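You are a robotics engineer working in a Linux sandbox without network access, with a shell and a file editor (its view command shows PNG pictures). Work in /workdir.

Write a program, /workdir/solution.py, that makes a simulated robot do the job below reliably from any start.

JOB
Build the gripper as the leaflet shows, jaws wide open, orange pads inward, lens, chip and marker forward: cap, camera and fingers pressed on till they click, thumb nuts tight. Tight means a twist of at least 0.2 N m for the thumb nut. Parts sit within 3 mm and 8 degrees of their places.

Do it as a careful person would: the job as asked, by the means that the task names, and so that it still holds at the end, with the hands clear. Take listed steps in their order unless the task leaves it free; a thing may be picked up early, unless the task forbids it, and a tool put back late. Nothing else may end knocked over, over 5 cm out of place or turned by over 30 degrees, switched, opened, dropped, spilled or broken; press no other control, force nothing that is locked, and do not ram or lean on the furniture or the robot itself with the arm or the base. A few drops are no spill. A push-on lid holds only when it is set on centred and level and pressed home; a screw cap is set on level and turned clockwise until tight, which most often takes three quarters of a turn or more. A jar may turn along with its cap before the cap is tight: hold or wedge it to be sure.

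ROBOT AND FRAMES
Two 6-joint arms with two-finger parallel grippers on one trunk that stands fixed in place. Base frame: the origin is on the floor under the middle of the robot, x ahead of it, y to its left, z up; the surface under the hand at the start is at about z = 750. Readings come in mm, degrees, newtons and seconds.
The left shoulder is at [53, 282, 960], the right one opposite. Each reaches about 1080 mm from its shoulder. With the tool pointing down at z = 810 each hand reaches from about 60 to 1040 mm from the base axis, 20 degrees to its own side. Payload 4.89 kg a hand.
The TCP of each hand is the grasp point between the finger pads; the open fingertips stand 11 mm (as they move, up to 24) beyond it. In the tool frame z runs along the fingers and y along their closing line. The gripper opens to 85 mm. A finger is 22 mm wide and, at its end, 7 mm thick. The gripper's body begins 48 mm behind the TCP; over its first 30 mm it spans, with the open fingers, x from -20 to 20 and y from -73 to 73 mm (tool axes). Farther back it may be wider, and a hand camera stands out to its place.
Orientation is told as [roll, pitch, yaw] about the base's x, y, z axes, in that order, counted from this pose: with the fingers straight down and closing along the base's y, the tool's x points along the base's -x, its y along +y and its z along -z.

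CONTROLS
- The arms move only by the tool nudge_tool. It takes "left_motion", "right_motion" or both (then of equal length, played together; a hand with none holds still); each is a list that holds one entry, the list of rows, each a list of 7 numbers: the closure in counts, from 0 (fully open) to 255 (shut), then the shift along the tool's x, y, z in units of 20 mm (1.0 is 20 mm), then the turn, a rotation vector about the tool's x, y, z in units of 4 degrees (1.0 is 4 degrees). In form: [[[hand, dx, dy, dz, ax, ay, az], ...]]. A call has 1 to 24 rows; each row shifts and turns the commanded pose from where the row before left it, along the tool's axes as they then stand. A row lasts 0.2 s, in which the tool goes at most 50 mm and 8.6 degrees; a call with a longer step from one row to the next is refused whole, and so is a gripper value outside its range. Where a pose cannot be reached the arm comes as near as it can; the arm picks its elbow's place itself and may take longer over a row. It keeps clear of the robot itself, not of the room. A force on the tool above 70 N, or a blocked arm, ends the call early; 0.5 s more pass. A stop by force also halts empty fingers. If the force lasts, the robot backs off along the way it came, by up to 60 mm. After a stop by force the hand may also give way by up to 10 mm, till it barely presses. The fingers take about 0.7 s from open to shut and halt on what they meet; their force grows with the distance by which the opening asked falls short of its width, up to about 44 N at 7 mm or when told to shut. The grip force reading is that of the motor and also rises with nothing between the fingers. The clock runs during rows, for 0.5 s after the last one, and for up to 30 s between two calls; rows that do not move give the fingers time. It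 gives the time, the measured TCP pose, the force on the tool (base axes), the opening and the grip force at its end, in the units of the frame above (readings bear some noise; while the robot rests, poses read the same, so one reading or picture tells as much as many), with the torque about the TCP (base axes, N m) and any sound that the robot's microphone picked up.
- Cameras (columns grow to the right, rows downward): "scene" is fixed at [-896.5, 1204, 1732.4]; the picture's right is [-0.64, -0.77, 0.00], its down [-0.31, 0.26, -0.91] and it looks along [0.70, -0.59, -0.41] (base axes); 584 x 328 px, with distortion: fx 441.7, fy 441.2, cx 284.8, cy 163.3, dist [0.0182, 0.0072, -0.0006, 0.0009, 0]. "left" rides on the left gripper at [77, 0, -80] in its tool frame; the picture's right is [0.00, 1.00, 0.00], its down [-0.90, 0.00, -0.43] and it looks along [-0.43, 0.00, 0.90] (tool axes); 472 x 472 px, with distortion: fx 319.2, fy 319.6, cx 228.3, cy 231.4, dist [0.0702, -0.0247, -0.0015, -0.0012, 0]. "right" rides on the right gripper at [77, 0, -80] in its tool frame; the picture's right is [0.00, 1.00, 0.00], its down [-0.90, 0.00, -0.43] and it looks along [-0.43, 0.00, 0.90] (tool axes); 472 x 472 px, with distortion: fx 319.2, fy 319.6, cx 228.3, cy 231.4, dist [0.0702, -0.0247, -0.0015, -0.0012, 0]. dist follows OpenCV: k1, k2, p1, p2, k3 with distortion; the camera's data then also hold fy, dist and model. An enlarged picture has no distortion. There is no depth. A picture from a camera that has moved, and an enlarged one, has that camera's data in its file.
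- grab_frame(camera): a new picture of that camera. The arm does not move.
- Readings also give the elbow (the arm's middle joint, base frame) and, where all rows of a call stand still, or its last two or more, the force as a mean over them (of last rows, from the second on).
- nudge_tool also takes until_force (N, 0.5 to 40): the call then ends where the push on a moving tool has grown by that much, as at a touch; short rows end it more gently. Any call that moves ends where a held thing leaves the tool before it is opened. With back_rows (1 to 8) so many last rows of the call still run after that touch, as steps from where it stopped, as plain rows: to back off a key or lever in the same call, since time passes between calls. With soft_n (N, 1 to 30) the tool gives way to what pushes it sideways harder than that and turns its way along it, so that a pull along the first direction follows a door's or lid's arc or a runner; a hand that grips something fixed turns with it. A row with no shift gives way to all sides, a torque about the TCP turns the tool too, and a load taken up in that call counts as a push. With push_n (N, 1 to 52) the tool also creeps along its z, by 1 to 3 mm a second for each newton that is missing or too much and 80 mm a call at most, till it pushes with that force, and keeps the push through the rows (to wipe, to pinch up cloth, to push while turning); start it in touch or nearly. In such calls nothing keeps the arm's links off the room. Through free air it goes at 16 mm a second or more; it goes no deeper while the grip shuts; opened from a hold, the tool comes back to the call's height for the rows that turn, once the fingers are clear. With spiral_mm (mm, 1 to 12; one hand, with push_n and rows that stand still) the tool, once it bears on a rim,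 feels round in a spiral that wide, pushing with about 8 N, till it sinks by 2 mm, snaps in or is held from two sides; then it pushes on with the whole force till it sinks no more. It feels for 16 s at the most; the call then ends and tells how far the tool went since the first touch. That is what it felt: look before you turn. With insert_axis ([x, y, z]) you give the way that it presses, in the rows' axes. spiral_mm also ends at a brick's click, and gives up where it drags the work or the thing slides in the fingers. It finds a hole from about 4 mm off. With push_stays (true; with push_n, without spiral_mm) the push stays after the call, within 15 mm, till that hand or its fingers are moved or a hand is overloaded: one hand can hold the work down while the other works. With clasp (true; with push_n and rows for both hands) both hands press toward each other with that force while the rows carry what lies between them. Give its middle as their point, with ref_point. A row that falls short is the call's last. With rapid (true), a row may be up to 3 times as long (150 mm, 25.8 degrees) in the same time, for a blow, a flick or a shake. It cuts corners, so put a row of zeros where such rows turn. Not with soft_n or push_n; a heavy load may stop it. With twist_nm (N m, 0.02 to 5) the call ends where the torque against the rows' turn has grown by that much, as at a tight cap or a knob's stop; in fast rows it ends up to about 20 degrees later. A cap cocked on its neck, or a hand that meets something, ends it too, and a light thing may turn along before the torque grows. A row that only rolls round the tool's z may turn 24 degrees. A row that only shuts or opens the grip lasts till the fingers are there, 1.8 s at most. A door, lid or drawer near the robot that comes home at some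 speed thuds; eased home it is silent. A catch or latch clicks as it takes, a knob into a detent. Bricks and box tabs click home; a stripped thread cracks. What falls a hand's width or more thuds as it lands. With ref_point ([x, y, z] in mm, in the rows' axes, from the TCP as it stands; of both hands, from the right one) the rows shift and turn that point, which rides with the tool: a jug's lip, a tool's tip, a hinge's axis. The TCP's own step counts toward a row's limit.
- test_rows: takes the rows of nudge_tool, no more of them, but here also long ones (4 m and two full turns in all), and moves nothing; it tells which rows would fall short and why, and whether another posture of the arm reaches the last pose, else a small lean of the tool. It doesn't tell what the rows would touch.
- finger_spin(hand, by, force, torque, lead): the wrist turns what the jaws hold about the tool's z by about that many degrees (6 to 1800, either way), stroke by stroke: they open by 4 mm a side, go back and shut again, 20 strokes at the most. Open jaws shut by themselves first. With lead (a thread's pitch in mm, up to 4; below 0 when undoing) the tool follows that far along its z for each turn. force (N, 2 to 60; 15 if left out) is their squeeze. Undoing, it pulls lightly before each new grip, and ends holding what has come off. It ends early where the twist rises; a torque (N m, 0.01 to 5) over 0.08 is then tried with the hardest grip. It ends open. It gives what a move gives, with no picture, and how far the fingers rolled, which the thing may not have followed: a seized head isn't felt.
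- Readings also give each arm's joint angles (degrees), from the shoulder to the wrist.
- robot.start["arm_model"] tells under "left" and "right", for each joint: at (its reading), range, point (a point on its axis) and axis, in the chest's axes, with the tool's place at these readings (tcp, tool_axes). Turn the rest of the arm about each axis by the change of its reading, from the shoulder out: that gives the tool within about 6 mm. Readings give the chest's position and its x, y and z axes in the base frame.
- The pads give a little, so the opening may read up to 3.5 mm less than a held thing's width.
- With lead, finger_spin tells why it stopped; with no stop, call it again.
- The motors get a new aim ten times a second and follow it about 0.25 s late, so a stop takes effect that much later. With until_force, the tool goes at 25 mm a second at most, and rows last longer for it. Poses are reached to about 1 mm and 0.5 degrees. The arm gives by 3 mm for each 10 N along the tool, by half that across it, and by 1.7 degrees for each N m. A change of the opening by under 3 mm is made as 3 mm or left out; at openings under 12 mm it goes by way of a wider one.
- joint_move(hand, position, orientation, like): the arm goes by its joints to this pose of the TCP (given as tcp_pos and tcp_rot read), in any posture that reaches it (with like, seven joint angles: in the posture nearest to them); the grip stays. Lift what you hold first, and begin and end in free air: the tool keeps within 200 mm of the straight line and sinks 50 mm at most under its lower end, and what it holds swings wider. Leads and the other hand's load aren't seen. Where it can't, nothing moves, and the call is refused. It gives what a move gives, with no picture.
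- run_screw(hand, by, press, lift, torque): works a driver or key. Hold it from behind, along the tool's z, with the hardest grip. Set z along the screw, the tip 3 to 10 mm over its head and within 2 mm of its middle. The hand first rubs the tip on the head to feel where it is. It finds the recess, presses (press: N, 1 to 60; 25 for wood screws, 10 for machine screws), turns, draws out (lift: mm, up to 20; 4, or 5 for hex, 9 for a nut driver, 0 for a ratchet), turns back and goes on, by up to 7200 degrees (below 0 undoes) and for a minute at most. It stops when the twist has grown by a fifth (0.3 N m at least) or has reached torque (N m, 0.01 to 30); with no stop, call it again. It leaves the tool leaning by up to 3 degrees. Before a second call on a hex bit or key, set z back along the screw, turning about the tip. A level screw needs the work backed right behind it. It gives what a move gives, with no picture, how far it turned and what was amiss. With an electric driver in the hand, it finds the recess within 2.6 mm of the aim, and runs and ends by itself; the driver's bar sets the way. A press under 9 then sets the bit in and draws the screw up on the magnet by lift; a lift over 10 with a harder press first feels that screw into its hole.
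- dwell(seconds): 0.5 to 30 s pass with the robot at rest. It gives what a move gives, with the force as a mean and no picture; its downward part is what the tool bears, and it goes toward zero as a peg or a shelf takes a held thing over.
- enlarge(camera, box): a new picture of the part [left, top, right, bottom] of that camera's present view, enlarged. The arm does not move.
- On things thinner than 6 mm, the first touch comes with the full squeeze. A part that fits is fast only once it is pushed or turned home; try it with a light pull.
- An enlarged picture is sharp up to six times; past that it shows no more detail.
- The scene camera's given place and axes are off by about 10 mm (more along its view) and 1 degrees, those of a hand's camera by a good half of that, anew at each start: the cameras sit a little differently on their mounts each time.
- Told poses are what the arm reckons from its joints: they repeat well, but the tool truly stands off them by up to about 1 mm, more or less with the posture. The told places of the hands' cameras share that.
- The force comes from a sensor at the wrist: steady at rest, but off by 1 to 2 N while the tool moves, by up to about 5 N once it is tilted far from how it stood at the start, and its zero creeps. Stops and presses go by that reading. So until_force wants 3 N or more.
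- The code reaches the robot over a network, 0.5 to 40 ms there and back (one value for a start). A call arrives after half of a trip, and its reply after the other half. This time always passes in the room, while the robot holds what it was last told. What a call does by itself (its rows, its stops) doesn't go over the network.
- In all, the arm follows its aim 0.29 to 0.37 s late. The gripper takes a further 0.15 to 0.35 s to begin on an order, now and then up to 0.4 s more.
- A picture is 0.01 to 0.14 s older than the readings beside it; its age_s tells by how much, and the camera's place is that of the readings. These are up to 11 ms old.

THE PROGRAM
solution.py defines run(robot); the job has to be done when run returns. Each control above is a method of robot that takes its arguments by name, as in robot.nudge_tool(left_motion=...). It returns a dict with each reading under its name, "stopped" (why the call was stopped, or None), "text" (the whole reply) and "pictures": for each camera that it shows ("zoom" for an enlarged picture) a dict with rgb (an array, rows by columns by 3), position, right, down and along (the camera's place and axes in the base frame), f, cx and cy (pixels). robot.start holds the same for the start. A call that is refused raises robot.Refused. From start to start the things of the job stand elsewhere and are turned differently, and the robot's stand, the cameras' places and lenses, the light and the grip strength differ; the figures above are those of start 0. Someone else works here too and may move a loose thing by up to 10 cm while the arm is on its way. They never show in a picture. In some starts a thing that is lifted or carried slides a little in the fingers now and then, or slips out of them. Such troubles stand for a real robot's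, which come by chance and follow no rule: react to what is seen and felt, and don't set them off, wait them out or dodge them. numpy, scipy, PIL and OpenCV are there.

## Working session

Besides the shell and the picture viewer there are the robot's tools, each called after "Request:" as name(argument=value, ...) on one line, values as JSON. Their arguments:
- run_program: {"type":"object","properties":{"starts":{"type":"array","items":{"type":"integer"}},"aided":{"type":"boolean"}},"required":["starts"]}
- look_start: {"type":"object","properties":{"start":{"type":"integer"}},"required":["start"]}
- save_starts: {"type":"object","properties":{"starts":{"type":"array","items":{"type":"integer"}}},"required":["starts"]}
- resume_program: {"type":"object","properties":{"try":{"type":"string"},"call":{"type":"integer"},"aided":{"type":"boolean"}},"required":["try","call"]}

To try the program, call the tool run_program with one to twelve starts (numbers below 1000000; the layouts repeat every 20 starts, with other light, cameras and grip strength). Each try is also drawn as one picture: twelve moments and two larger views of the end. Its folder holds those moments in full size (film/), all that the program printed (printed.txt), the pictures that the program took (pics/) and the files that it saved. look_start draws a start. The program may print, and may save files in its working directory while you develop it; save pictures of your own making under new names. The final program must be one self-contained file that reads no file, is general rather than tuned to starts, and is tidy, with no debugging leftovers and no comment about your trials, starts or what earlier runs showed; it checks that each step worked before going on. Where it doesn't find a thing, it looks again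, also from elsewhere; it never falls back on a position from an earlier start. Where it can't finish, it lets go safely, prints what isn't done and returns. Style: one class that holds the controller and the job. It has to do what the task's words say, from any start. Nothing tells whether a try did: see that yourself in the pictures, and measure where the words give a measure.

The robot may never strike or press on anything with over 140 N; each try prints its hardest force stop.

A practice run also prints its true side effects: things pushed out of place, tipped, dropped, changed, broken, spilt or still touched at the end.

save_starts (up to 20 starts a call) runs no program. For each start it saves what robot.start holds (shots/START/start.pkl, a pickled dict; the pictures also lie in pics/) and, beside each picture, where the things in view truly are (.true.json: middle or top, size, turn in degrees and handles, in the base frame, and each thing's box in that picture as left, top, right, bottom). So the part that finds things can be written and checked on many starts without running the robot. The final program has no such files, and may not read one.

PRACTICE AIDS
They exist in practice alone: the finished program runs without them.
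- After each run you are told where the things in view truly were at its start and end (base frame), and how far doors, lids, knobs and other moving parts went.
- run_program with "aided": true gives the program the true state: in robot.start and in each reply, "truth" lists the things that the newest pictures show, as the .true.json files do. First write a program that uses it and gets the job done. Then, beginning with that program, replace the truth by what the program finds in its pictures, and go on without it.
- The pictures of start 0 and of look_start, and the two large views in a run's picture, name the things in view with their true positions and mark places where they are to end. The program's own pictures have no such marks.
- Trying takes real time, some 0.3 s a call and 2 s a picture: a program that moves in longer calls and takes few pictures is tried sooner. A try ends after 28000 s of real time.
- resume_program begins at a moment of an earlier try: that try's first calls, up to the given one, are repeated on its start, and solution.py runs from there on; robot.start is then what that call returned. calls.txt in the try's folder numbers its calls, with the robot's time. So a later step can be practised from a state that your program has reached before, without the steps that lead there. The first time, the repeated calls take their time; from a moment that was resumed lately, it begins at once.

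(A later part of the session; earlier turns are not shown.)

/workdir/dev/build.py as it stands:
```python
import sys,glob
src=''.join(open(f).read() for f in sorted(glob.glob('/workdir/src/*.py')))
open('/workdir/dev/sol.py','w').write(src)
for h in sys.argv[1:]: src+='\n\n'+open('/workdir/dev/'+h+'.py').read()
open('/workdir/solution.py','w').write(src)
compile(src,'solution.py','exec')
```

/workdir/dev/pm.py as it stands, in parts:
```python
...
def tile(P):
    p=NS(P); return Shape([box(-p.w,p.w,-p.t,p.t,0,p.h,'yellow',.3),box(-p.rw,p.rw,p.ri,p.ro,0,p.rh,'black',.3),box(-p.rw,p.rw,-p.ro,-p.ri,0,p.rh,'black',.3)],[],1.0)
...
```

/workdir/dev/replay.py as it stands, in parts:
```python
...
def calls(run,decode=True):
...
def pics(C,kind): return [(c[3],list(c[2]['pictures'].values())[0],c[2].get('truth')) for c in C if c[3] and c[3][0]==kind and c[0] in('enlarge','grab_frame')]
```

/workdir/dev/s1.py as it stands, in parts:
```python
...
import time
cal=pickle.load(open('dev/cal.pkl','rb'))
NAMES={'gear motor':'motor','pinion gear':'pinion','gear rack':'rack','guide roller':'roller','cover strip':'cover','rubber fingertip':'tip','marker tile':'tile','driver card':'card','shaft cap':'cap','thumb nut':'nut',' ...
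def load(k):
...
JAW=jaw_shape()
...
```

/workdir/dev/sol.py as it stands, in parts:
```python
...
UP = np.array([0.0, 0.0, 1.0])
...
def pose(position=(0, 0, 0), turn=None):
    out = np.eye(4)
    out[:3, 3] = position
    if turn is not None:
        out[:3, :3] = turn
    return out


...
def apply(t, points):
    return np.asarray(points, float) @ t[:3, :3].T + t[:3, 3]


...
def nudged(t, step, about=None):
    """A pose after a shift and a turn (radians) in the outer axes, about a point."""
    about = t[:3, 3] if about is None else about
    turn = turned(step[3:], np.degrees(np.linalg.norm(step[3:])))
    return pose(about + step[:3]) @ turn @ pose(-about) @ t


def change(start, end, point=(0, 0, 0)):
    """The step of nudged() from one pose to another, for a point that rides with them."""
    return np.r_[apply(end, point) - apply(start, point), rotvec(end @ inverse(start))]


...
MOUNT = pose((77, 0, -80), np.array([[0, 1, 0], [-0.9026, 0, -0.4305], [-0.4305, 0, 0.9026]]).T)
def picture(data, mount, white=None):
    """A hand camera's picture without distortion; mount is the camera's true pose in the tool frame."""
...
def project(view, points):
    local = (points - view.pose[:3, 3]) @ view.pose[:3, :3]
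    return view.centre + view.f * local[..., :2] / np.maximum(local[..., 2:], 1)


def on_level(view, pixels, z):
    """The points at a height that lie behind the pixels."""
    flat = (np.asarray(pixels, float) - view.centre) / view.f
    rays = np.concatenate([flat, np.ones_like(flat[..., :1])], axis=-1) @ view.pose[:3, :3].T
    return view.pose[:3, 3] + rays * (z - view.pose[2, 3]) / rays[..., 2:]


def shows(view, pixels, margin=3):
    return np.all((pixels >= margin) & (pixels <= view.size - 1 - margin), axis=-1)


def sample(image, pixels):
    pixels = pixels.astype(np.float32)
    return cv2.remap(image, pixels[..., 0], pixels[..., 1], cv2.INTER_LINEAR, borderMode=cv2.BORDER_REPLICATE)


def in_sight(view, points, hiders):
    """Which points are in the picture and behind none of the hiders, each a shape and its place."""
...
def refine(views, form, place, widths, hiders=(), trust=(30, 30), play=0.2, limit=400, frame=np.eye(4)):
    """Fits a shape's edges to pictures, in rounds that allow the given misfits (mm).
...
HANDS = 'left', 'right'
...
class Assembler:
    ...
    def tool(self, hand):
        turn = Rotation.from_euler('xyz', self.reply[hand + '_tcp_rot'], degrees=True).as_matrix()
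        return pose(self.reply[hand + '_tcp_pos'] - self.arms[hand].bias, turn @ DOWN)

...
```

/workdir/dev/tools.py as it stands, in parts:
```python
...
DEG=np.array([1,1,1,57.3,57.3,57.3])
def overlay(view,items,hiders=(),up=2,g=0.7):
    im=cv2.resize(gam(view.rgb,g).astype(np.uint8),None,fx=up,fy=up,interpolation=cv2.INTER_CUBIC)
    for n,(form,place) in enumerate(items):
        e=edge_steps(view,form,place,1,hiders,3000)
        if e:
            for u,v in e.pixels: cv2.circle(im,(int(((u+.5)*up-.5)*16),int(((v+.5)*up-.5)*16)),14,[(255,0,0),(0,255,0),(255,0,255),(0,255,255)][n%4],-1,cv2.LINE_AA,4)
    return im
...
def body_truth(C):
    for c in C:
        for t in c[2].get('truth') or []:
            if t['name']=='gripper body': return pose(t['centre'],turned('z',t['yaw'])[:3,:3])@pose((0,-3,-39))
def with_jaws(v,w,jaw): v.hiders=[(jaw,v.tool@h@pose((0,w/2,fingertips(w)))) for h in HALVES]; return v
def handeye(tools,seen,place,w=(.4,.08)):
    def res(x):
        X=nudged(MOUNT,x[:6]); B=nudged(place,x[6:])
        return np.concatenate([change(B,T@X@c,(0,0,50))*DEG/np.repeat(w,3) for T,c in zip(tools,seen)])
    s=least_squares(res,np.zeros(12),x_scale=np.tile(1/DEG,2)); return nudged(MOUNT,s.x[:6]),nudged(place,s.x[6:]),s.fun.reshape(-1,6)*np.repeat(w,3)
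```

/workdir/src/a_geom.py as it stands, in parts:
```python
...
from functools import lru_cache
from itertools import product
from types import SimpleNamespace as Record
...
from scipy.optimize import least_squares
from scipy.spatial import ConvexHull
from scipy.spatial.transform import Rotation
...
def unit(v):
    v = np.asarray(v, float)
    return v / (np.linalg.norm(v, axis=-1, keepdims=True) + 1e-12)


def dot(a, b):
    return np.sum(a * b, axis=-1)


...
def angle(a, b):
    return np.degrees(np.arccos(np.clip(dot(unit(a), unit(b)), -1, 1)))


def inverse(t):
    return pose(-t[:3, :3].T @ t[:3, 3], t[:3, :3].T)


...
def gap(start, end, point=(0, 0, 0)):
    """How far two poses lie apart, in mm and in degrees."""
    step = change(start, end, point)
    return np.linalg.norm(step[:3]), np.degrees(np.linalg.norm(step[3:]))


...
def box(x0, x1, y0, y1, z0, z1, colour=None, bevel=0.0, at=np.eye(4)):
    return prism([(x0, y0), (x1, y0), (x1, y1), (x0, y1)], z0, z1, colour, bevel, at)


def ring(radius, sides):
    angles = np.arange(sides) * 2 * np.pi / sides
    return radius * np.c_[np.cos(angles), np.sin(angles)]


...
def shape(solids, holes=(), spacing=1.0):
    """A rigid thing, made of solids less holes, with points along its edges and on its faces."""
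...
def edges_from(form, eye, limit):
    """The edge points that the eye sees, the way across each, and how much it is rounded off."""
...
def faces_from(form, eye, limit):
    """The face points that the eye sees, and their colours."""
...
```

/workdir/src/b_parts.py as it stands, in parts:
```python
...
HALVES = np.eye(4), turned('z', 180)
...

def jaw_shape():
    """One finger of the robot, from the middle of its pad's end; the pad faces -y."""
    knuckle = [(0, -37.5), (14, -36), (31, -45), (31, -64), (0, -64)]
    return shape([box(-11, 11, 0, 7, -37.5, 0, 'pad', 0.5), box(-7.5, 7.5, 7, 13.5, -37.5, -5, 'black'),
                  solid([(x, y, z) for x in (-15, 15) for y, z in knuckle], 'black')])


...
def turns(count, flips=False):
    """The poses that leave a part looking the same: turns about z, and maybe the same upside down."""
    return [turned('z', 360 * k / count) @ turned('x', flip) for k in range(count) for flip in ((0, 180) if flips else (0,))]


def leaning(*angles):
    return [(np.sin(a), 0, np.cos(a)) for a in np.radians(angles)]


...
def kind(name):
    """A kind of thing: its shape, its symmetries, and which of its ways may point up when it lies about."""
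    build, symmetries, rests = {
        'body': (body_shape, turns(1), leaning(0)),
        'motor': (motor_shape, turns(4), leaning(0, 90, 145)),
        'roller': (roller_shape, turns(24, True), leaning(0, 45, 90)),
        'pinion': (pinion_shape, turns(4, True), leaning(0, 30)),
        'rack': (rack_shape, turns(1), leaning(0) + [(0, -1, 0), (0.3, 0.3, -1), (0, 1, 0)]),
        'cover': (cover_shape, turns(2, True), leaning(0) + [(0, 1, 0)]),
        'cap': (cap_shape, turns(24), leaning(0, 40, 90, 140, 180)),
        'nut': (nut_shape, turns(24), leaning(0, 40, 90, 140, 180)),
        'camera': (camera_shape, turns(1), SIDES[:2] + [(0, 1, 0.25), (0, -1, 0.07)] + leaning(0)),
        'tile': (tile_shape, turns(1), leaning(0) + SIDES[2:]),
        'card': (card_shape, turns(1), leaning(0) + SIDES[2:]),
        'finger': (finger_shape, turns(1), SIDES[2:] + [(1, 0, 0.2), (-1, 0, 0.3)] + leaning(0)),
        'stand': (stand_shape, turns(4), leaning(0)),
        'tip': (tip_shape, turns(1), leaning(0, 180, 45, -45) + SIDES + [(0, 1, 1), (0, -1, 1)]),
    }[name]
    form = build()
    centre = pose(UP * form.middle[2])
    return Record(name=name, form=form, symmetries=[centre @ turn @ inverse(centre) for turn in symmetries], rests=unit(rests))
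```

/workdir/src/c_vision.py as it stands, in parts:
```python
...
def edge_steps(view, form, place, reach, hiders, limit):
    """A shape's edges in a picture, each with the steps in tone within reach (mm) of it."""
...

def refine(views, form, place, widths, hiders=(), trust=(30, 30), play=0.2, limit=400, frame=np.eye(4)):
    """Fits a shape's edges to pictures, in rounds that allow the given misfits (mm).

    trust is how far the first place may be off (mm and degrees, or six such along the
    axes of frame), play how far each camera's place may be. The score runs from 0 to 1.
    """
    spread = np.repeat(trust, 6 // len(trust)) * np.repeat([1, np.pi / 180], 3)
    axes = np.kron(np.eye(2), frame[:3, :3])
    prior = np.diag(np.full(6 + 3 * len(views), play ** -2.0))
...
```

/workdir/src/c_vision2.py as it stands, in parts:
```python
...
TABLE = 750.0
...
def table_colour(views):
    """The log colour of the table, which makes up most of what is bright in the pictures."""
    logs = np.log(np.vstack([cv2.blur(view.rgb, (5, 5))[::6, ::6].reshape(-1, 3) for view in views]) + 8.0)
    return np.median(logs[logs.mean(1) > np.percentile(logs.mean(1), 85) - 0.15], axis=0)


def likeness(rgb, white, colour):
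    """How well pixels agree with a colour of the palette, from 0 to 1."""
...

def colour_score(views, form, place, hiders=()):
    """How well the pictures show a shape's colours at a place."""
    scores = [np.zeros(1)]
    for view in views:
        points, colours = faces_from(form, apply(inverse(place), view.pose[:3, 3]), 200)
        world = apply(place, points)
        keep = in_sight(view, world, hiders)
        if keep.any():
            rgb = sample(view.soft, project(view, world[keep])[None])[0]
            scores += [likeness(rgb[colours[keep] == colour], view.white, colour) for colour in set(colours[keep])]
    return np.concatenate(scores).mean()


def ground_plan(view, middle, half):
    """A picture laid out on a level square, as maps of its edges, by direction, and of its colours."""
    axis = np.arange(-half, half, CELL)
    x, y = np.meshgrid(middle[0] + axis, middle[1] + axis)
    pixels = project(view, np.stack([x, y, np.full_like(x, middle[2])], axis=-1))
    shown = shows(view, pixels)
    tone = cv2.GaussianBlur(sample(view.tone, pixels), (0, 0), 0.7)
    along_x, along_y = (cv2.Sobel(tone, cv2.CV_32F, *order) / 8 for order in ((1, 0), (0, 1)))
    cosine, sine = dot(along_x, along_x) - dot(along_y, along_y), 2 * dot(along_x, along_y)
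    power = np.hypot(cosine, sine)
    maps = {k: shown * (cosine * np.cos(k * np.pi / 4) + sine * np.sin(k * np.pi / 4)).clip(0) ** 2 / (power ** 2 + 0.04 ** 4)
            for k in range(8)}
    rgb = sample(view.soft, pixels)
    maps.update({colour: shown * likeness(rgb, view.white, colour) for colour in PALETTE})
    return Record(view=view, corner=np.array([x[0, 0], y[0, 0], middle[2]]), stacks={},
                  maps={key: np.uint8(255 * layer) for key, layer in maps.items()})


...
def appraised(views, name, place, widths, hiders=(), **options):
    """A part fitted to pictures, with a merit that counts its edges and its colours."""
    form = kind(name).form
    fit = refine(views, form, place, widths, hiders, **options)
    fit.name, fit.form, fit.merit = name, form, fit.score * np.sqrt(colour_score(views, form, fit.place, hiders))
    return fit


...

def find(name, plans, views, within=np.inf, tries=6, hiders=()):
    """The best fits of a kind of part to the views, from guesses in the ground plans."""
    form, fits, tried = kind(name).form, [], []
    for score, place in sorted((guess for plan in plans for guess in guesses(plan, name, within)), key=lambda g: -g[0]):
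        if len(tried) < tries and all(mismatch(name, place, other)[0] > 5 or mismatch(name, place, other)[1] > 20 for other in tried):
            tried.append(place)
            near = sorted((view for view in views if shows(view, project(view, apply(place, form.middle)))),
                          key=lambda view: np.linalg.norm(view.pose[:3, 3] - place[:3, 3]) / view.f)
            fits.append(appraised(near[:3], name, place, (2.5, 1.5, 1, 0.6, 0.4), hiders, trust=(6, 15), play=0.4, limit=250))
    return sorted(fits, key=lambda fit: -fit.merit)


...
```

```bash
cd /workdir && cat > dev/v2.py <<'E'
from s1 import *
ims=[];L=[]
for k,n in [(101,'roller'),(103,'roller'),(110,'roller'),(113,'roller'),(114,'roller'),(115,'roller'),(116,'roller'),(117,'roller'),(118,'roller'),(119,'roller'),(114,'cover'),(119,'rack'),(103,'motor'),(116,'nut')]:
    C,V,T=load(k)
    for nm,P,m in pickle.load(open(f'/tmp/got{k}.pkl','rb')):
        f=kind(nm).form; c=apply(P,f.middle)
        if nm==n and min([np.linalg.norm(c-o['centre']) for o in T])>10:
            v=min(V['cell'],key=lambda v:np.linalg.norm(v.pose[:2,3]-c[:2])); im=overlay(v,[(f,P)]); u=(project(v,c)*2).astype(int); r=int(f.radius*3+60)
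            im=np.pad(im,((r,r),(r,r),(0,0)))[u[1]:u[1]+2*r,u[0]:u[0]+2*r]; ims.append(im); L.append('%d %s %s'%(k,n,c.round()))
sm(ims,'pics/a.png',6,236,L)
E
python3 dev/v2.py
```

```text
(no output)
```

View /workdir/pics/a.png

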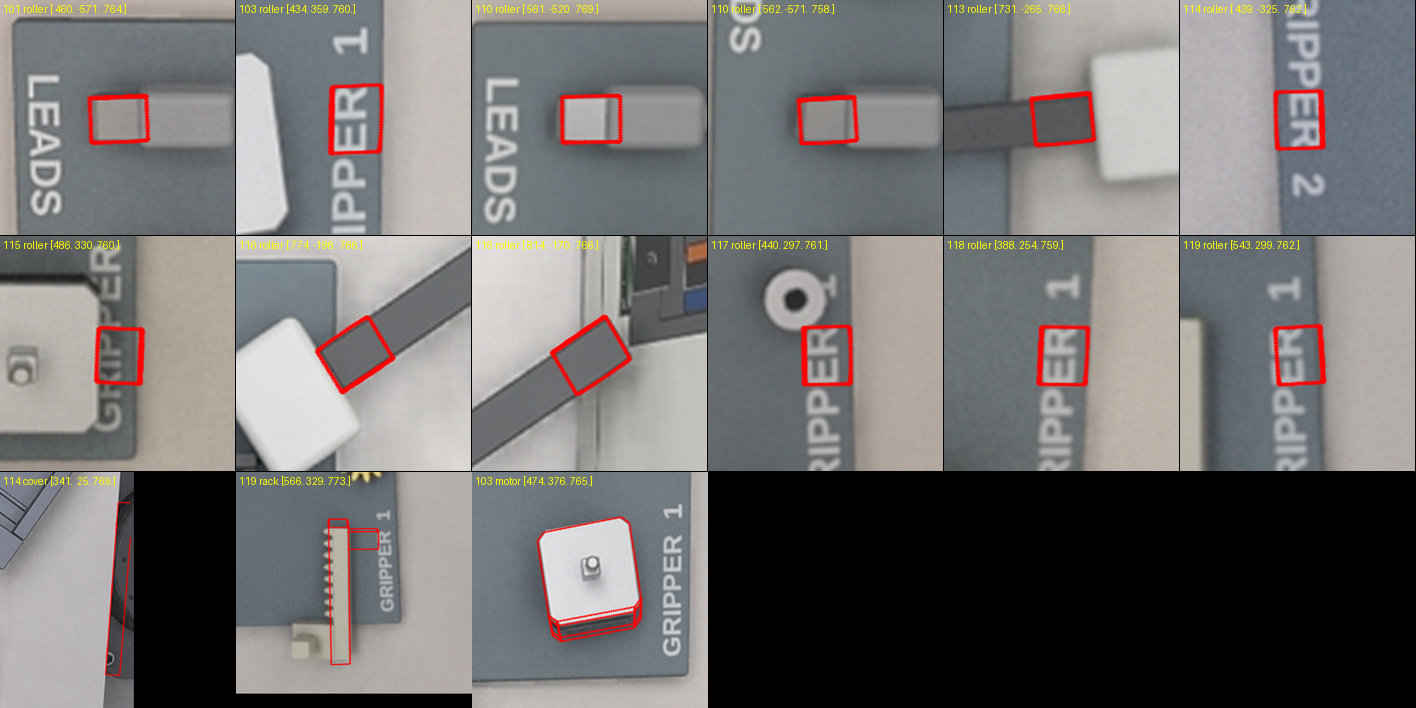

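```bash
cd /workdir && python3 - <<'E'
p='src/c_vision2.py'; s=open(p).read()
a=s.index('def colour_score'); b=s.index('def ground_plan')
s=s[:a]+'''def face_score(views, form, place, hiders=()):
    """How well the pictures show a shape's faces at a place: in their colours and free of other edges."""
    alike, plain = [np.zeros(1)], [np.ones(3)]
    for view in views:
        eye = apply(inverse(place), view.pose[:3, 3])
        points, colours = faces_from(form, eye, 300)
        keep = in_sight(view, apply(place, points), hiders)
        if keep.any():
            pixels, colours = project(view, apply(place, points[keep])), colours[keep]
            rgb = sample(view.soft, pixels[None])[0]
            alike += [likeness(rgb[colours == colour], view.white, colour) for colour in set(colours)]
            scale = view.f / np.linalg.norm(eye - form.middle)
            apart = cKDTree(project(view, apply(place, edges_from(form, eye, 1500)[0]))).query(pixels)[0]
            around = sample(view.tone, pixels[:, None] + ring(1.0, 4))[apart > 1.8 + 0.9 * scale]
            plain.append(1 / (1 + (np.linalg.norm(around[:, :2] - around[:, 2:], axis=(1, 2)) / 0.14) ** 4))
    return np.sqrt(np.concatenate(alike).mean()) * np.concatenate(plain).mean()


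'''+s[b:]
s=s.replace("fit.score * np.sqrt(colour_score(views, form, fit.place, hiders))","fit.score * face_score(views, form, fit.place, hiders)")
s=s.replace('''            near = sorted((view for view in views if shows(view, project(view, apply(place, form.middle)))),
                          key=lambda view: np.linalg.norm(view.pose[:3, 3] - place[:3, 3]) / view.f)
            fits.append(appraised(near[:3], name''','''            fits.append(appraised(sharpest(views, apply(place, form.middle)), name''')
s=s.replace('''def find(''','''def sharpest(views, point):
    """The three views, each from another place, that show a point best."""
    best = []
    for view in sorted(views, key=lambda view: np.linalg.norm(view.pose[:3, 3] - point) / view.f):
        if shows(view, project(view, point), 12) and all(gap(view.pose, other.pose)[0] > 10 for other in best):
            best.append(view)
    return best[:3]


def find(''')
open(p,'w').write(s)
p='src/a_geom.py'; s=open(p).read()
s=s.replace("import ConvexHull","import ConvexHull, cKDTree"); open(p,'w').write(s)
E
python3 dev/build.py && cat > dev/c5.py <<'E'
from s1 import *
def calibrate(V,rough):
    seen=[]
    for v in V:
        c=apply(rough,kind('body').form.middle); F=find('body',[ground_plan(v,c,150)],[v],within=40,tries=3)
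        seen.append(F[0]); 
    return seen
for k in map(int,sys.argv[1:]):
    C=calls(f'start{k}'); B=body_truth(C); t0=time.time()
    W=[with_jaws(picture(p,MOUNT),85,JAW) for t,p,_ in pics(C,'wide')]; xy=[t[1:] for t,p,_ in pics(C,'wide')]
    wh={}
    for h,sel in (('left',W[:6]),('right',W[6:])):
        wh[h]=table_colour(sel)
        for v in sel: v.white=wh[h]
    F=[f for v,c in zip(W,xy) if c[1]==0 for f in find('body',[ground_plan(v,(*c,800),250)],[v],tries=4)]; F.sort(key=lambda f:-f.merit)
    print(k,'%.1f'%(time.time()-t0),' '.join('%.2f(%.0f,%.0f)'%(f.merit,*gap(f.place,B)) for f in F[:3]),end=' | ')
    for h in HANDS:
        V=[with_jaws(picture(p,MOUNT,wh[h]),85,JAW) for t,p,_ in pics(C,'body') if t[1]==h]; t0=time.time()
        S=calibrate(V,F[0].place); X=MOUNT; P=F[0].place
        X,P,r=handeye([v.tool for v in V],[inverse(v.pose)@f.place for v,f in zip(V,S)],P)
        for v in V: v.pose=v.tool@X
        G=[refine([v],kind('body').form,P,(3,1.5,.8,.4,.2,.15),play=.001,limit=1500) for v in V]
        X,P,r=handeye([v.tool for v in V],[inverse(v.pose)@f.place for v,f in zip(V,G)],P)
        print(h[0],' '.join('%.0f%s'%(100*f.merit,'!' if gap(f.place,B)[1]>10 else '') for f in S),'rms %.2f sc %.2f %.0fs'%(np.sqrt((r[:,:3]**2).mean()),min(g.score for g in G),time.time()-t0),end=' ')
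        pickle.dump((X,P),open(f'/tmp/cal{k}{h}.pkl','wb'))
    print(flush=True)
E
export OMP_NUM_THREADS=1 OPENBLAS_NUM_THREADS=1; (python3 dev/c5.py $(seq 100 109) > /tmp/a.txt & python3 dev/c5.py $(seq 110 119) > /tmp/b.txt; wait); cat /tmp/a.txt /tmp/b.txt
```

```text
100 0.9 0.48(5,1) 0.45(6,0) 0.34(3,179) | l 62 61 58 57 60 62 rms 0.13 sc 0.73 1s r 59 64 56 59 55 61 rms 0.15 sc 0.71 1s 
101 0.5 0.53(11,0) 0.41(10,1) 0.39(9,180) | l 61 65 61 46! 57 60 rms 1.39 sc 0.15 1s r 65 65 60 61 58 65 rms 0.19 sc 0.74 1s 
102 0.5 0.51(9,1) 0.48(9,1) 0.41(9,179) | l 59 60 60 55 60 59 rms 0.14 sc 0.71 1s r 60 58 55 58 52 63 rms 0.12 sc 0.69 1s 
103 0.6 0.50(4,1) 0.46(4,179) 0.43(5,1) | l 62 62 63 56 60 63 rms 0.18 sc 0.71 1s r 19 28 29! 50! 22 28 rms 1.25 sc 0.12 2s 
104 0.5 0.55(7,1) 0.48(6,1) 0.47(6,180) | l 68 66 63 62 57 67 rms 0.14 sc 0.75 1s r 27 39 28 23! 27 30 rms 2.28 sc 0.12 2s 
105 0.5 0.43(10,2) 0.42(5,1) 0.40(4,180) | l 21! 38 24! 26! 59 54 rms 1.52 sc 0.12 1s r 56 60 31 57 59 64 rms 0.11 sc 0.72 1s 
106 0.5 0.59(6,1) 0.49(6,180) 0.43(5,1) | l 61 64 65 58 66 64 rms 0.10 sc 0.75 1s r 58 62 58 57 51 60 rms 0.16 sc 0.65 1s 
107 0.5 0.48(6,1) 0.41(5,180) 0.40(8,1) | l 53 58 26! 26! 24! 55! rms 1.66 sc 0.16 1s r 58 60 56 53 59 64 rms 0.10 sc 0.71 1s 
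108 0.5 0.46(11,1) 0.41(13,1) 0.34(11,180) | l 58 59 57 58 58 56 rms 0.12 sc 0.72 1s r 55 60 55 50 52 60 rms 0.14 sc 0.66 1s 
109 0.5 0.48(5,0) 0.46(5,0) 0.40(5,180) | l 63 65 58 56 57 61 rms 0.17 sc 0.73 1s r 60 67 57 60 25! 62 rms 0.94 sc 0.21 1s 
110 0.9 0.50(15,1) 0.42(11,2) 0.37(10,180) | l 42 44 30 62 62 68 rms 0.18 sc 0.76 1s r 64 64 66 58 59 61 rms 0.14 sc 0.69 1s 
111 0.5 0.50(11,1) 0.42(10,180) 0.41(9,0) | l 63 63 30! 60 30 62 rms 0.55 sc 0.14 1s r 61 66 62 58 57 63 rms 0.16 sc 0.73 1s 
112 0.5 0.50(3,1) 0.49(2,1) 0.43(4,180) | l 59 66 47! 61 58 64 rms 0.78 sc 0.16 1s r 54 60 57 44 45 59 rms 0.18 sc 0.66 1s 
113 0.5 0.48(5,1) 0.41(4,180) 0.40(6,2) | l 61 63 62 57 60 64 rms 0.11 sc 0.68 1s r 58 59 60 51 56 61 rms 0.16 sc 0.65 1s 
114 0.5 0.48(10,3) 0.38(10,180) 0.22(12,6) | l 63 61 50! 51! 65 rms 1.71 sc 0.16 1s r 59 66 56 52 54 65 rms 0.12 sc 0.70 1s 
115 0.5 0.41(11,1) 0.33(14,4) 0.31(14,179) | l 26! 49 28! 27 23! 62 rms 1.44 sc 0.15 1s r 42! 65 64 53! 51 60 rms 0.97 sc 0.13 1s 
116 0.5 0.54(5,1) 0.46(6,180) 0.42(8,1) | l 60 64 62 58 63 64 rms 0.23 sc 0.72 1s r 59 65 64 60 61 61 rms 0.23 sc 0.73 1s 
117 0.5 0.48(14,1) 0.42(14,180) 0.40(14,1) | l 58 62 64 55 64 63 rms 0.12 sc 0.70 1s r 23 43 24 27! 25 29! rms 0.93 sc 0.12 1s 
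118 0.5 0.41(10,1) 0.36(9,180) 0.14(14,9) | l 60 59 51 52 61 rms 0.14 sc 0.64 1s r 63 63 60 54 55 62 rms 0.15 sc 0.70 1s 
119 0.5 0.48(4,1) 0.48(4,1) 0.44(5,179) | l 61 60 56 57 52 58 rms 0.16 sc 0.67 1s r 62 63 63 61 57 65 rms 0.13 sc 0.74 1s 
```

```bash
cd /workdir && python3 - <<'E'
p='src/c_vision.py'; s=open(p).read()
s=s.replace('''def refine(''','''def slid(view, form, place, reach):
    """The place, shifted by up to reach (mm), where a shape's edges lie best on those of a picture."""
    edges = edge_steps(view, form, place, 0, (), 600)
    if edges is None:
        return place
    across, along = np.linspace(-reach, reach, 31), np.linspace(-reach, reach, 9)
    shifts = np.array(list(product(across, across, along))) @ view.pose[:3, :3].T
    pixels = project(view, apply(place, edges.points) + shifts[:, None])
    tone = cv2.GaussianBlur(view.tone.mean(2), (0, 0), 1.0)
    slope = sum(sample(cv2.Sobel(tone, cv2.CV_32F, 1 - k, k) / 8, pixels) * edges.normals[:, k] for k in (0, 1))
    return pose(shifts[np.sum(shows(view, pixels) * slope ** 2 / (slope ** 2 + 0.015 ** 2), axis=1).argmax()]) @ place


def refine(''')
s=s.rstrip('\n')+'''


def hand_eye(views, fits, place):
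    """The camera's pose on the hand, and the pose of a thing that it was fitted to from several sides."""
    seen = [inverse(view.pose) @ fit.place for view, fit in zip(views, fits)]
    weights = np.repeat([1 / 0.4, 1 / np.radians(0.08)], 3)

    def misfits(x):
        mount, thing = nudged(MOUNT, x[:6]), nudged(place, x[6:])
        return np.concatenate([weights * change(thing, view.tool @ mount @ one, 50 * UP) for view, one in zip(views, seen)])

    best = least_squares(misfits, np.zeros(12), x_scale=np.tile(1 / weights, 2), loss='soft_l1').x
    return nudged(MOUNT, best[:6]), nudged(place, best[6:])


def calibration(views, form, rough):
    """Calibrates a camera on pictures of the body, whose front and back the rough place may confuse."""
    turned_fits = [[refine([view], form, slid(view, form, rough @ half, 30), (3, 2, 1, 0.5, 0.3), play=0.001, limit=800)
                    for view in views] for half in HALVES]
    fits = max(turned_fits, key=lambda fits: sum(fit.score for fit in fits))
    good = sorted(range(len(views)), key=lambda k: -fits[k].score)[:max(3, sum(fit.score > 0.5 for fit in fits))]
    mount, place = hand_eye([views[k] for k in good], [fits[k] for k in good], fits[good[0]].place)
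    for widths in (3, 1.5, 0.8, 0.4), (0.8, 0.4, 0.2, 0.15):
        for view in views:
            view.pose = view.tool @ mount
        fits = [refine([view], form, place, widths, play=0.001, limit=1500) for view in views]
        mount, place = hand_eye(views, fits, place)
    return Record(mount=mount, place=place, score=min(refine([view], form, place, (0.2,), trust=(0.3, 0.1)).score for view in views))


'''
open(p,'w').write(s)
E
python3 dev/build.py && cat > dev/c5.py <<'E'
from s1 import *
for k in map(int,sys.argv[1:]):
    C=calls(f'start{k}'); B=body_truth(C); t0=time.time()
    W=[with_jaws(picture(p,MOUNT),85,JAW) for t,p,_ in pics(C,'wide')]; xy=[t[1:] for t,p,_ in pics(C,'wide')]
    wh={}
    for h,sel in (('left',W[:6]),('right',W[6:])):
        wh[h]=table_colour(sel)
        for v in sel: v.white=wh[h]
    F=[f for v,c in zip(W,xy) if c[1]==0 for f in find('body',[ground_plan(v,(*c,800),250)],[v],tries=4)]; F.sort(key=lambda f:-f.merit)
    print(k,end=' '); R={}
    for h in HANDS:
        V=[with_jaws(picture(p,MOUNT,wh[h]),85,JAW) for t,p,_ in pics(C,'body') if t[1]==h]; t0=time.time()
        c=R[h]=calibration(V,kind('body').form,F[0].place@HALVES[k%2])
        print(h[0],'sc %.2f %.0fs'%(c.score,time.time()-t0),'old %.1f'%gap(c.mount,cal[k,h][0])[0],'z %.1f'%c.place[2,3],end=' ')
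        pickle.dump((c.mount,c.place),open(f'/tmp/cal{k}{h}.pkl','wb'))
    print(change(R['left'].place,R['right'].place,(0,0,50))*DEG,flush=True)
E
export OMP_NUM_THREADS=1 OPENBLAS_NUM_THREADS=1; (python3 dev/c5.py $(seq 100 109) > /tmp/a.txt & python3 dev/c5.py $(seq 110 119) > /tmp/b.txt; wait); cat /tmp/a.txt /tmp/b.txt
```

```text
100 l sc 0.73 6s old 0.1 z 751.0 r sc 0.70 8s old 0.1 z 750.0 [-0.99  0.67 -0.95 -0.01  0.17  0.1 ]
101 l sc 0.70 8s old 0.2 z 749.9 r sc 0.71 11s old 0.2 z 750.5 [ 0.15  0.34  0.6  -0.    0.12  0.06]
102 l sc 0.71 10s old 0.1 z 749.1 r sc 0.67 10s old 0.2 z 750.8 [ 0.44  0.65  1.63 -0.05 -0.11 -0.07]
103 l sc 0.71 9s old 0.3 z 750.7 r sc 0.73 10s old 0.1 z 749.7 [ 1.01  0.57 -0.99  0.02  0.07  0.18]
104 l sc 0.74 9s old 0.1 z 750.6 r sc 0.67 9s old 0.2 z 750.4 [-0.66 -1.34 -0.17 -0.18 -0.07  0.24]
105 l sc 0.59 8s old 0.6 z 749.7 r sc 0.70 8s old 0.1 z 749.5 [ 0.88  0.86 -0.17 -0.09 -0.04  0.27]
106 l sc 0.75 7s old 0.1 z 750.4 r sc 0.63 6s old 0.5 z 750.5 [-0.05 -0.82  0.05 -0.22  0.06  0.01]
107 l sc 0.60 6s old 0.1 z 750.1 r sc 0.69 6s old 0.1 z 750.1 [-0.52  0.74 -0.04 -0.18  0.06  0.02]
108 l sc 0.70 6s old 3.2 z 749.7 r sc 0.64 5s old 0.0 z 749.8 [-0.05 -0.47  0.04 -0.18  0.23 -0.07]
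109 l sc 0.71 5s old 0.1 z 750.9 r sc 0.69 5s old 9.3 z 750.2 [-1.05 -0.02 -0.68  0.01  0.12 -0.11]
110 l sc 0.71 6s old 0.1 z 750.5 r sc 0.65 7s old 0.3 z 749.7 [-0.9  -1.19 -0.85 -0.02 -0.01  0.15]
111 l sc 0.67 8s old 0.3 z 751.6 r sc 0.71 10s old 0.1 z 750.4 [-0.34 -0.81 -1.22  0.1  -0.12 -0.15]
112 l sc 0.70 10s old 0.0 z 750.4 r sc 0.64 11s old 19.0 z 750.4 [ 0.94 -1.09  0.01 -0.04 -0.12  0.03]
113 l sc 0.68 9s old 0.5 z 750.8 r sc 0.63 9s old 0.1 z 750.1 [ 0.46  0.11 -0.74 -0.01  0.06  0.21]
114 l sc 0.73 8s old 0.1 z 751.1 r sc 0.69 8s old 0.2 z 750.4 [-0.16  0.36 -0.72  0.03 -0.19  0.09]
115 l sc 0.70 8s old 0.6 z 750.3 r sc 0.68 9s old 0.1 z 750.6 [-0.76 -0.89  0.34 -0.03 -0.   -0.02]
116 l sc 0.71 8s old 0.1 z 751.0 r sc 0.70 6s old 0.4 z 750.7 [-0.62 -0.23 -0.28  0.02  0.01  0.22]
117 l sc 0.70 6s old 0.1 z 751.0 r sc 0.69 6s old 0.1 z 750.2 [ 0.83  0.26 -0.82 -0.09  0.    0.06]
118 l sc 0.62 5s old 0.0 z 750.5 r sc 0.69 5s old 0.1 z 749.9 [-0.61  0.48 -0.61 -0.1  -0.12 -0.1 ]
119 l sc 0.66 5s old 0.5 z 750.8 r sc 0.73 5s old 0.1 z 750.5 [ 0.4   0.26 -0.27 -0.07  0.04  0.21]
```

```bash
cd /workdir && python3 - <<'E'
import pickle
pickle.dump({(k,h):pickle.load(open(f'/tmp/cal{k}{h}.pkl','rb')) for k in range(100,120) for h in ('left','right')},open('dev/cal.pkl','wb'))
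p='src/b_parts.py'; s=open(p).read()
s=s.replace('''def jaw_shape():''','''def mat_shape():
    return shape([box(-120, 120, -120, 120, 0, 8, 'mat')], spacing=4)


def jaw_shape():''')
s=s.replace('''        'tip': (tip_shape''','''        'mat': (mat_shape, turns(4), leaning(0)),
        'tip': (tip_shape''')
open(p,'w').write(s)
p='src/c_vision2.py'; s=open(p).read()
s+='''def high_points(views):
    """Points well above the table, from features that pairs of neighbouring pictures share."""
    finder, matcher, points = cv2.SIFT_create(), cv2.BFMatcher(), [np.zeros((0, 3))]
    marks = [finder.detectAndCompute(cv2.cvtColor(view.rgb, cv2.COLOR_RGB2GRAY), None) for view in views]
    for (a, (keys_a, looks_a)), (b, (keys_b, looks_b)) in combinations(zip(views, marks), 2):
        if gap(a.pose, b.pose)[0] < 350 and min(len(keys_a), len(keys_b)) > 1:
            pairs = [best for best, second in matcher.knnMatch(looks_a, looks_b, k=2) if best.distance < 0.8 * second.distance]
            eye_a, eye_b = a.pose[:3, 3], b.pose[:3, 3]
            ray_a = unit(on_level(a, np.reshape([keys_a[pair.queryIdx].pt for pair in pairs], (-1, 2)), TABLE) - eye_a)
            ray_b = unit(on_level(b, np.reshape([keys_b[pair.trainIdx].pt for pair in pairs], (-1, 2)), TABLE) - eye_b)
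            across = np.cross(ray_a, ray_b)
            met = eye_a + ray_a * (dot(np.cross(eye_b - eye_a, ray_b), across) / (dot(across, across) + 1e-9))[:, None]
            points.append(met[(np.abs(unit(across) @ (eye_b - eye_a)) < 3) & (np.abs(met[:, 2] - TABLE - 190) < 180)])
    return np.vstack(points)


'''
open(p,'w').write(s)
p='src/a_geom.py'; s=open(p).read()
s=s.replace("import product","import combinations, product"); open(p,'w').write(s)
E
python3 dev/build.py && cat > dev/l1.py <<'E'
from s1 import *
rng=np.random.default_rng(0)
for k in map(int,sys.argv[1:]):
    C,V,T=load(k); t0=time.time(); P=high_points(V['wide']); t1=time.time()
    tri=P[rng.integers(len(P),size=(500,3))]; N=unit(np.cross(tri[:,1]-tri[:,0],tri[:,2]-tri[:,0])); D=np.abs(P@N.T-dot(N,tri[:,0])); cnt=(D<3).sum(0)*(np.abs(N[:,2])<.9)*(dot(N,N)>.5); I=P[D[:,cnt.argmax()]<3]
    c=I.mean(0); n=np.linalg.svd(I-c)[2][2]; n*=np.sign(n[2]); u=unit(np.cross(UP,n)); w=np.cross(n,u); foot=c+w*(750-c[2])/w[2]
    print(k,len(P),len(I),'%.1fs'%(t1-t0),'lean %.1f yaw %.1f'%(90-angle(n,UP),np.degrees(np.arctan2(-n[1],-n[0]))),'foot',foot.round(),'u',((I-foot)@u).min().round(),((I-foot)@u).max().round(),'w',((I-foot)@w).min().round(),((I-foot)@w).max().round(),end=' ')
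    t0=time.time(); W=[v for v in V['wide'] if abs(v.xy[1])==225]; F=find('mat',[ground_plan(v,(*v.xy,758),330) for v in W],V['cell']+V['wide'],tries=5)
    print(' '.join('%.2f %s'%(f.merit,f.place[:3,3].round()) for f in F[:3]),'%.1fs'%(time.time()-t0),flush=True)
    pickle.dump((foot,u,w,n),open(f'/tmp/leaf{k}.pkl','wb'))
E
export OMP_NUM_THREADS=1 OPENBLAS_NUM_THREADS=1; (python3 dev/l1.py $(seq 100 109) > /tmp/a.txt & python3 dev/l1.py $(seq 110 119) > /tmp/b.txt; wait); cat /tmp/a.txt /tmp/b.txt
```

```text
100 170 31 0.4s lean 57.4 yaw -7.2 foot [687. 402. 750.] u -253.0 838.0 w 30.0 286.0 0.59 [645. 196. 750.] 0.57 [644. 196. 750.] 0.55 [ 650. -389.  751.] 1.1s
101 228 48 0.4s lean 67.4 yaw -6.4 foot [546. 227. 750.] u -202.0 895.0 w 40.0 102.0 0.69 [590. 321. 758.] 0.68 [590. 321. 757.] 0.67 [590. 321. 757.] 0.9s
102 159 28 0.3s lean 52.7 yaw 172.2 foot [724. 251. 750.] u -596.0 374.0 w 19.0 107.0 0.67 [ 650. -340.  756.] 0.60 [650. 240. 749.] 0.49 [650. 238. 751.] 0.9s
103 238 54 0.4s lean 78.8 yaw 125.5 foot [658. 220. 750.] u -52.0 30.0 w 97.0 126.0 0.59 [548. 297. 750.] 0.55 [ 551. -291.  749.] 0.40 [550. 297. 755.] 0.9s
104 177 47 0.3s lean 71.2 yaw -179.8 foot [775. 191. 750.] u -258.0 114.0 w 58.0 95.0 0.60 [700. 192. 749.] 0.45 [ 699. -391.  750.] 0.38 [610. 192. 751.] 0.9s
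105 188 47 0.3s lean 67.1 yaw -13.9 foot [566. 326. 750.] u -372.0 740.0 w 32.0 112.0 0.56 [ 601. -339.  756.] 0.50 [588. 224. 749.] 0.44 [ 606. -339.  757.] 0.9s
106 193 44 0.3s lean 63.2 yaw -174.3 foot [602. 316. 750.] u -926.0 151.0 w 29.0 220.0 0.61 [546. 346. 750.] 0.52 [ 547. -238.  749.] 0.34 [547. 327. 750.] 0.9s
107 140 40 0.3s lean 35.0 yaw 176.0 foot [670. 261. 750.] u -900.0 138.0 w 14.0 119.0 0.59 [ 651. -290.  750.] 0.56 [645. 286. 750.] 0.36 [ 663. -291.  752.] 0.9s
108 181 28 0.3s lean 42.1 yaw 101.1 foot [592. 154. 750.] u -93.0 409.0 w 25.0 290.0 0.64 [ 599. -390.  749.] 0.60 [599. 191. 749.] 0.36 [599. 176. 755.] 0.9s
109 130 27 0.4s lean 64.9 yaw -13.6 foot [690. 401. 750.] u -317.0 797.0 w 43.0 81.0 0.53 [ 699. -320.  749.] 0.51 [703. 242. 750.] 0.45 [ 699. -320.  753.] 0.9s
110 169 50 0.4s lean 59.4 yaw 173.2 foot [730. 194. 750.] u -864.0 216.0 w 23.0 114.0 0.55 [697. 386. 750.] 0.53 [ 699. -191.  748.] 0.40 [ 698. -190.  753.] 1.0s
111 191 45 0.3s lean 73.9 yaw 1.1 foot [587. 306. 750.] u -36.0 46.0 w 69.0 88.0 0.71 [ 650. -340.  756.] 0.61 [660. 230. 751.] 0.56 [ 649. -341.  757.] 1.0s
112 142 27 0.3s lean 46.6 yaw 172.5 foot [709. 134. 750.] u -808.0 348.0 w 21.0 61.0 0.54 [710. 383. 750.] 0.50 [ 699. -191.  749.] 0.33 [709. 371. 751.] 0.9s
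113 190 25 0.3s lean 13.7 yaw -8.0 foot [634. 273. 750.] u -456.0 1003.0 w 13.0 310.0 0.65 [603. 298. 754.] 0.55 [ 595. -288.  750.] 0.50 [ 595. -288.  749.] 0.9s
114 187 36 0.3s lean 30.1 yaw 10.5 foot [673. 356. 750.] u -260.0 577.0 w 19.0 265.0 0.57 [551. 190. 750.] 0.50 [ 551. -390.  750.] 0.49 [ 551. -390.  750.] 0.9s
115 220 50 0.3s lean 69.6 yaw -178.1 foot [670. 252. 750.] u -108.0 126.0 w 47.0 68.0 0.63 [ 600. -340.  754.] 0.59 [600. 242. 749.] 0.59 [600. 242. 749.] 0.9s
116 195 60 0.3s lean 71.8 yaw -12.4 foot [617. 410. 750.] u -339.0 666.0 w 42.0 96.0 0.59 [ 649. -292.  754.] 0.57 [ 650. -291.  749.] 0.51 [639. 280. 750.] 0.9s
117 242 49 0.3s lean 60.5 yaw -12.3 foot [568. 479. 750.] u -231.0 930.0 w 38.0 356.0 0.60 [556. 240. 750.] 0.48 [ 550. -342.  750.] 0.35 [557. 229. 750.] 0.9s
118 234 56 0.3s lean 63.4 yaw -2.1 foot [544. 349. 750.] u -302.0 1198.0 w 19.0 71.0 0.54 [500. 190. 749.] 0.54 [500. 190. 749.] 0.52 [ 499. -387.  749.] 0.9s
119 189 64 0.3s lean 62.8 yaw 173.6 foot [609. 181. 750.] u -887.0 167.0 w 24.0 91.0 0.55 [ 650. -341.  756.] 0.53 [660. 239. 749.] 0.35 [659. 242. 757.] 0.9s
```

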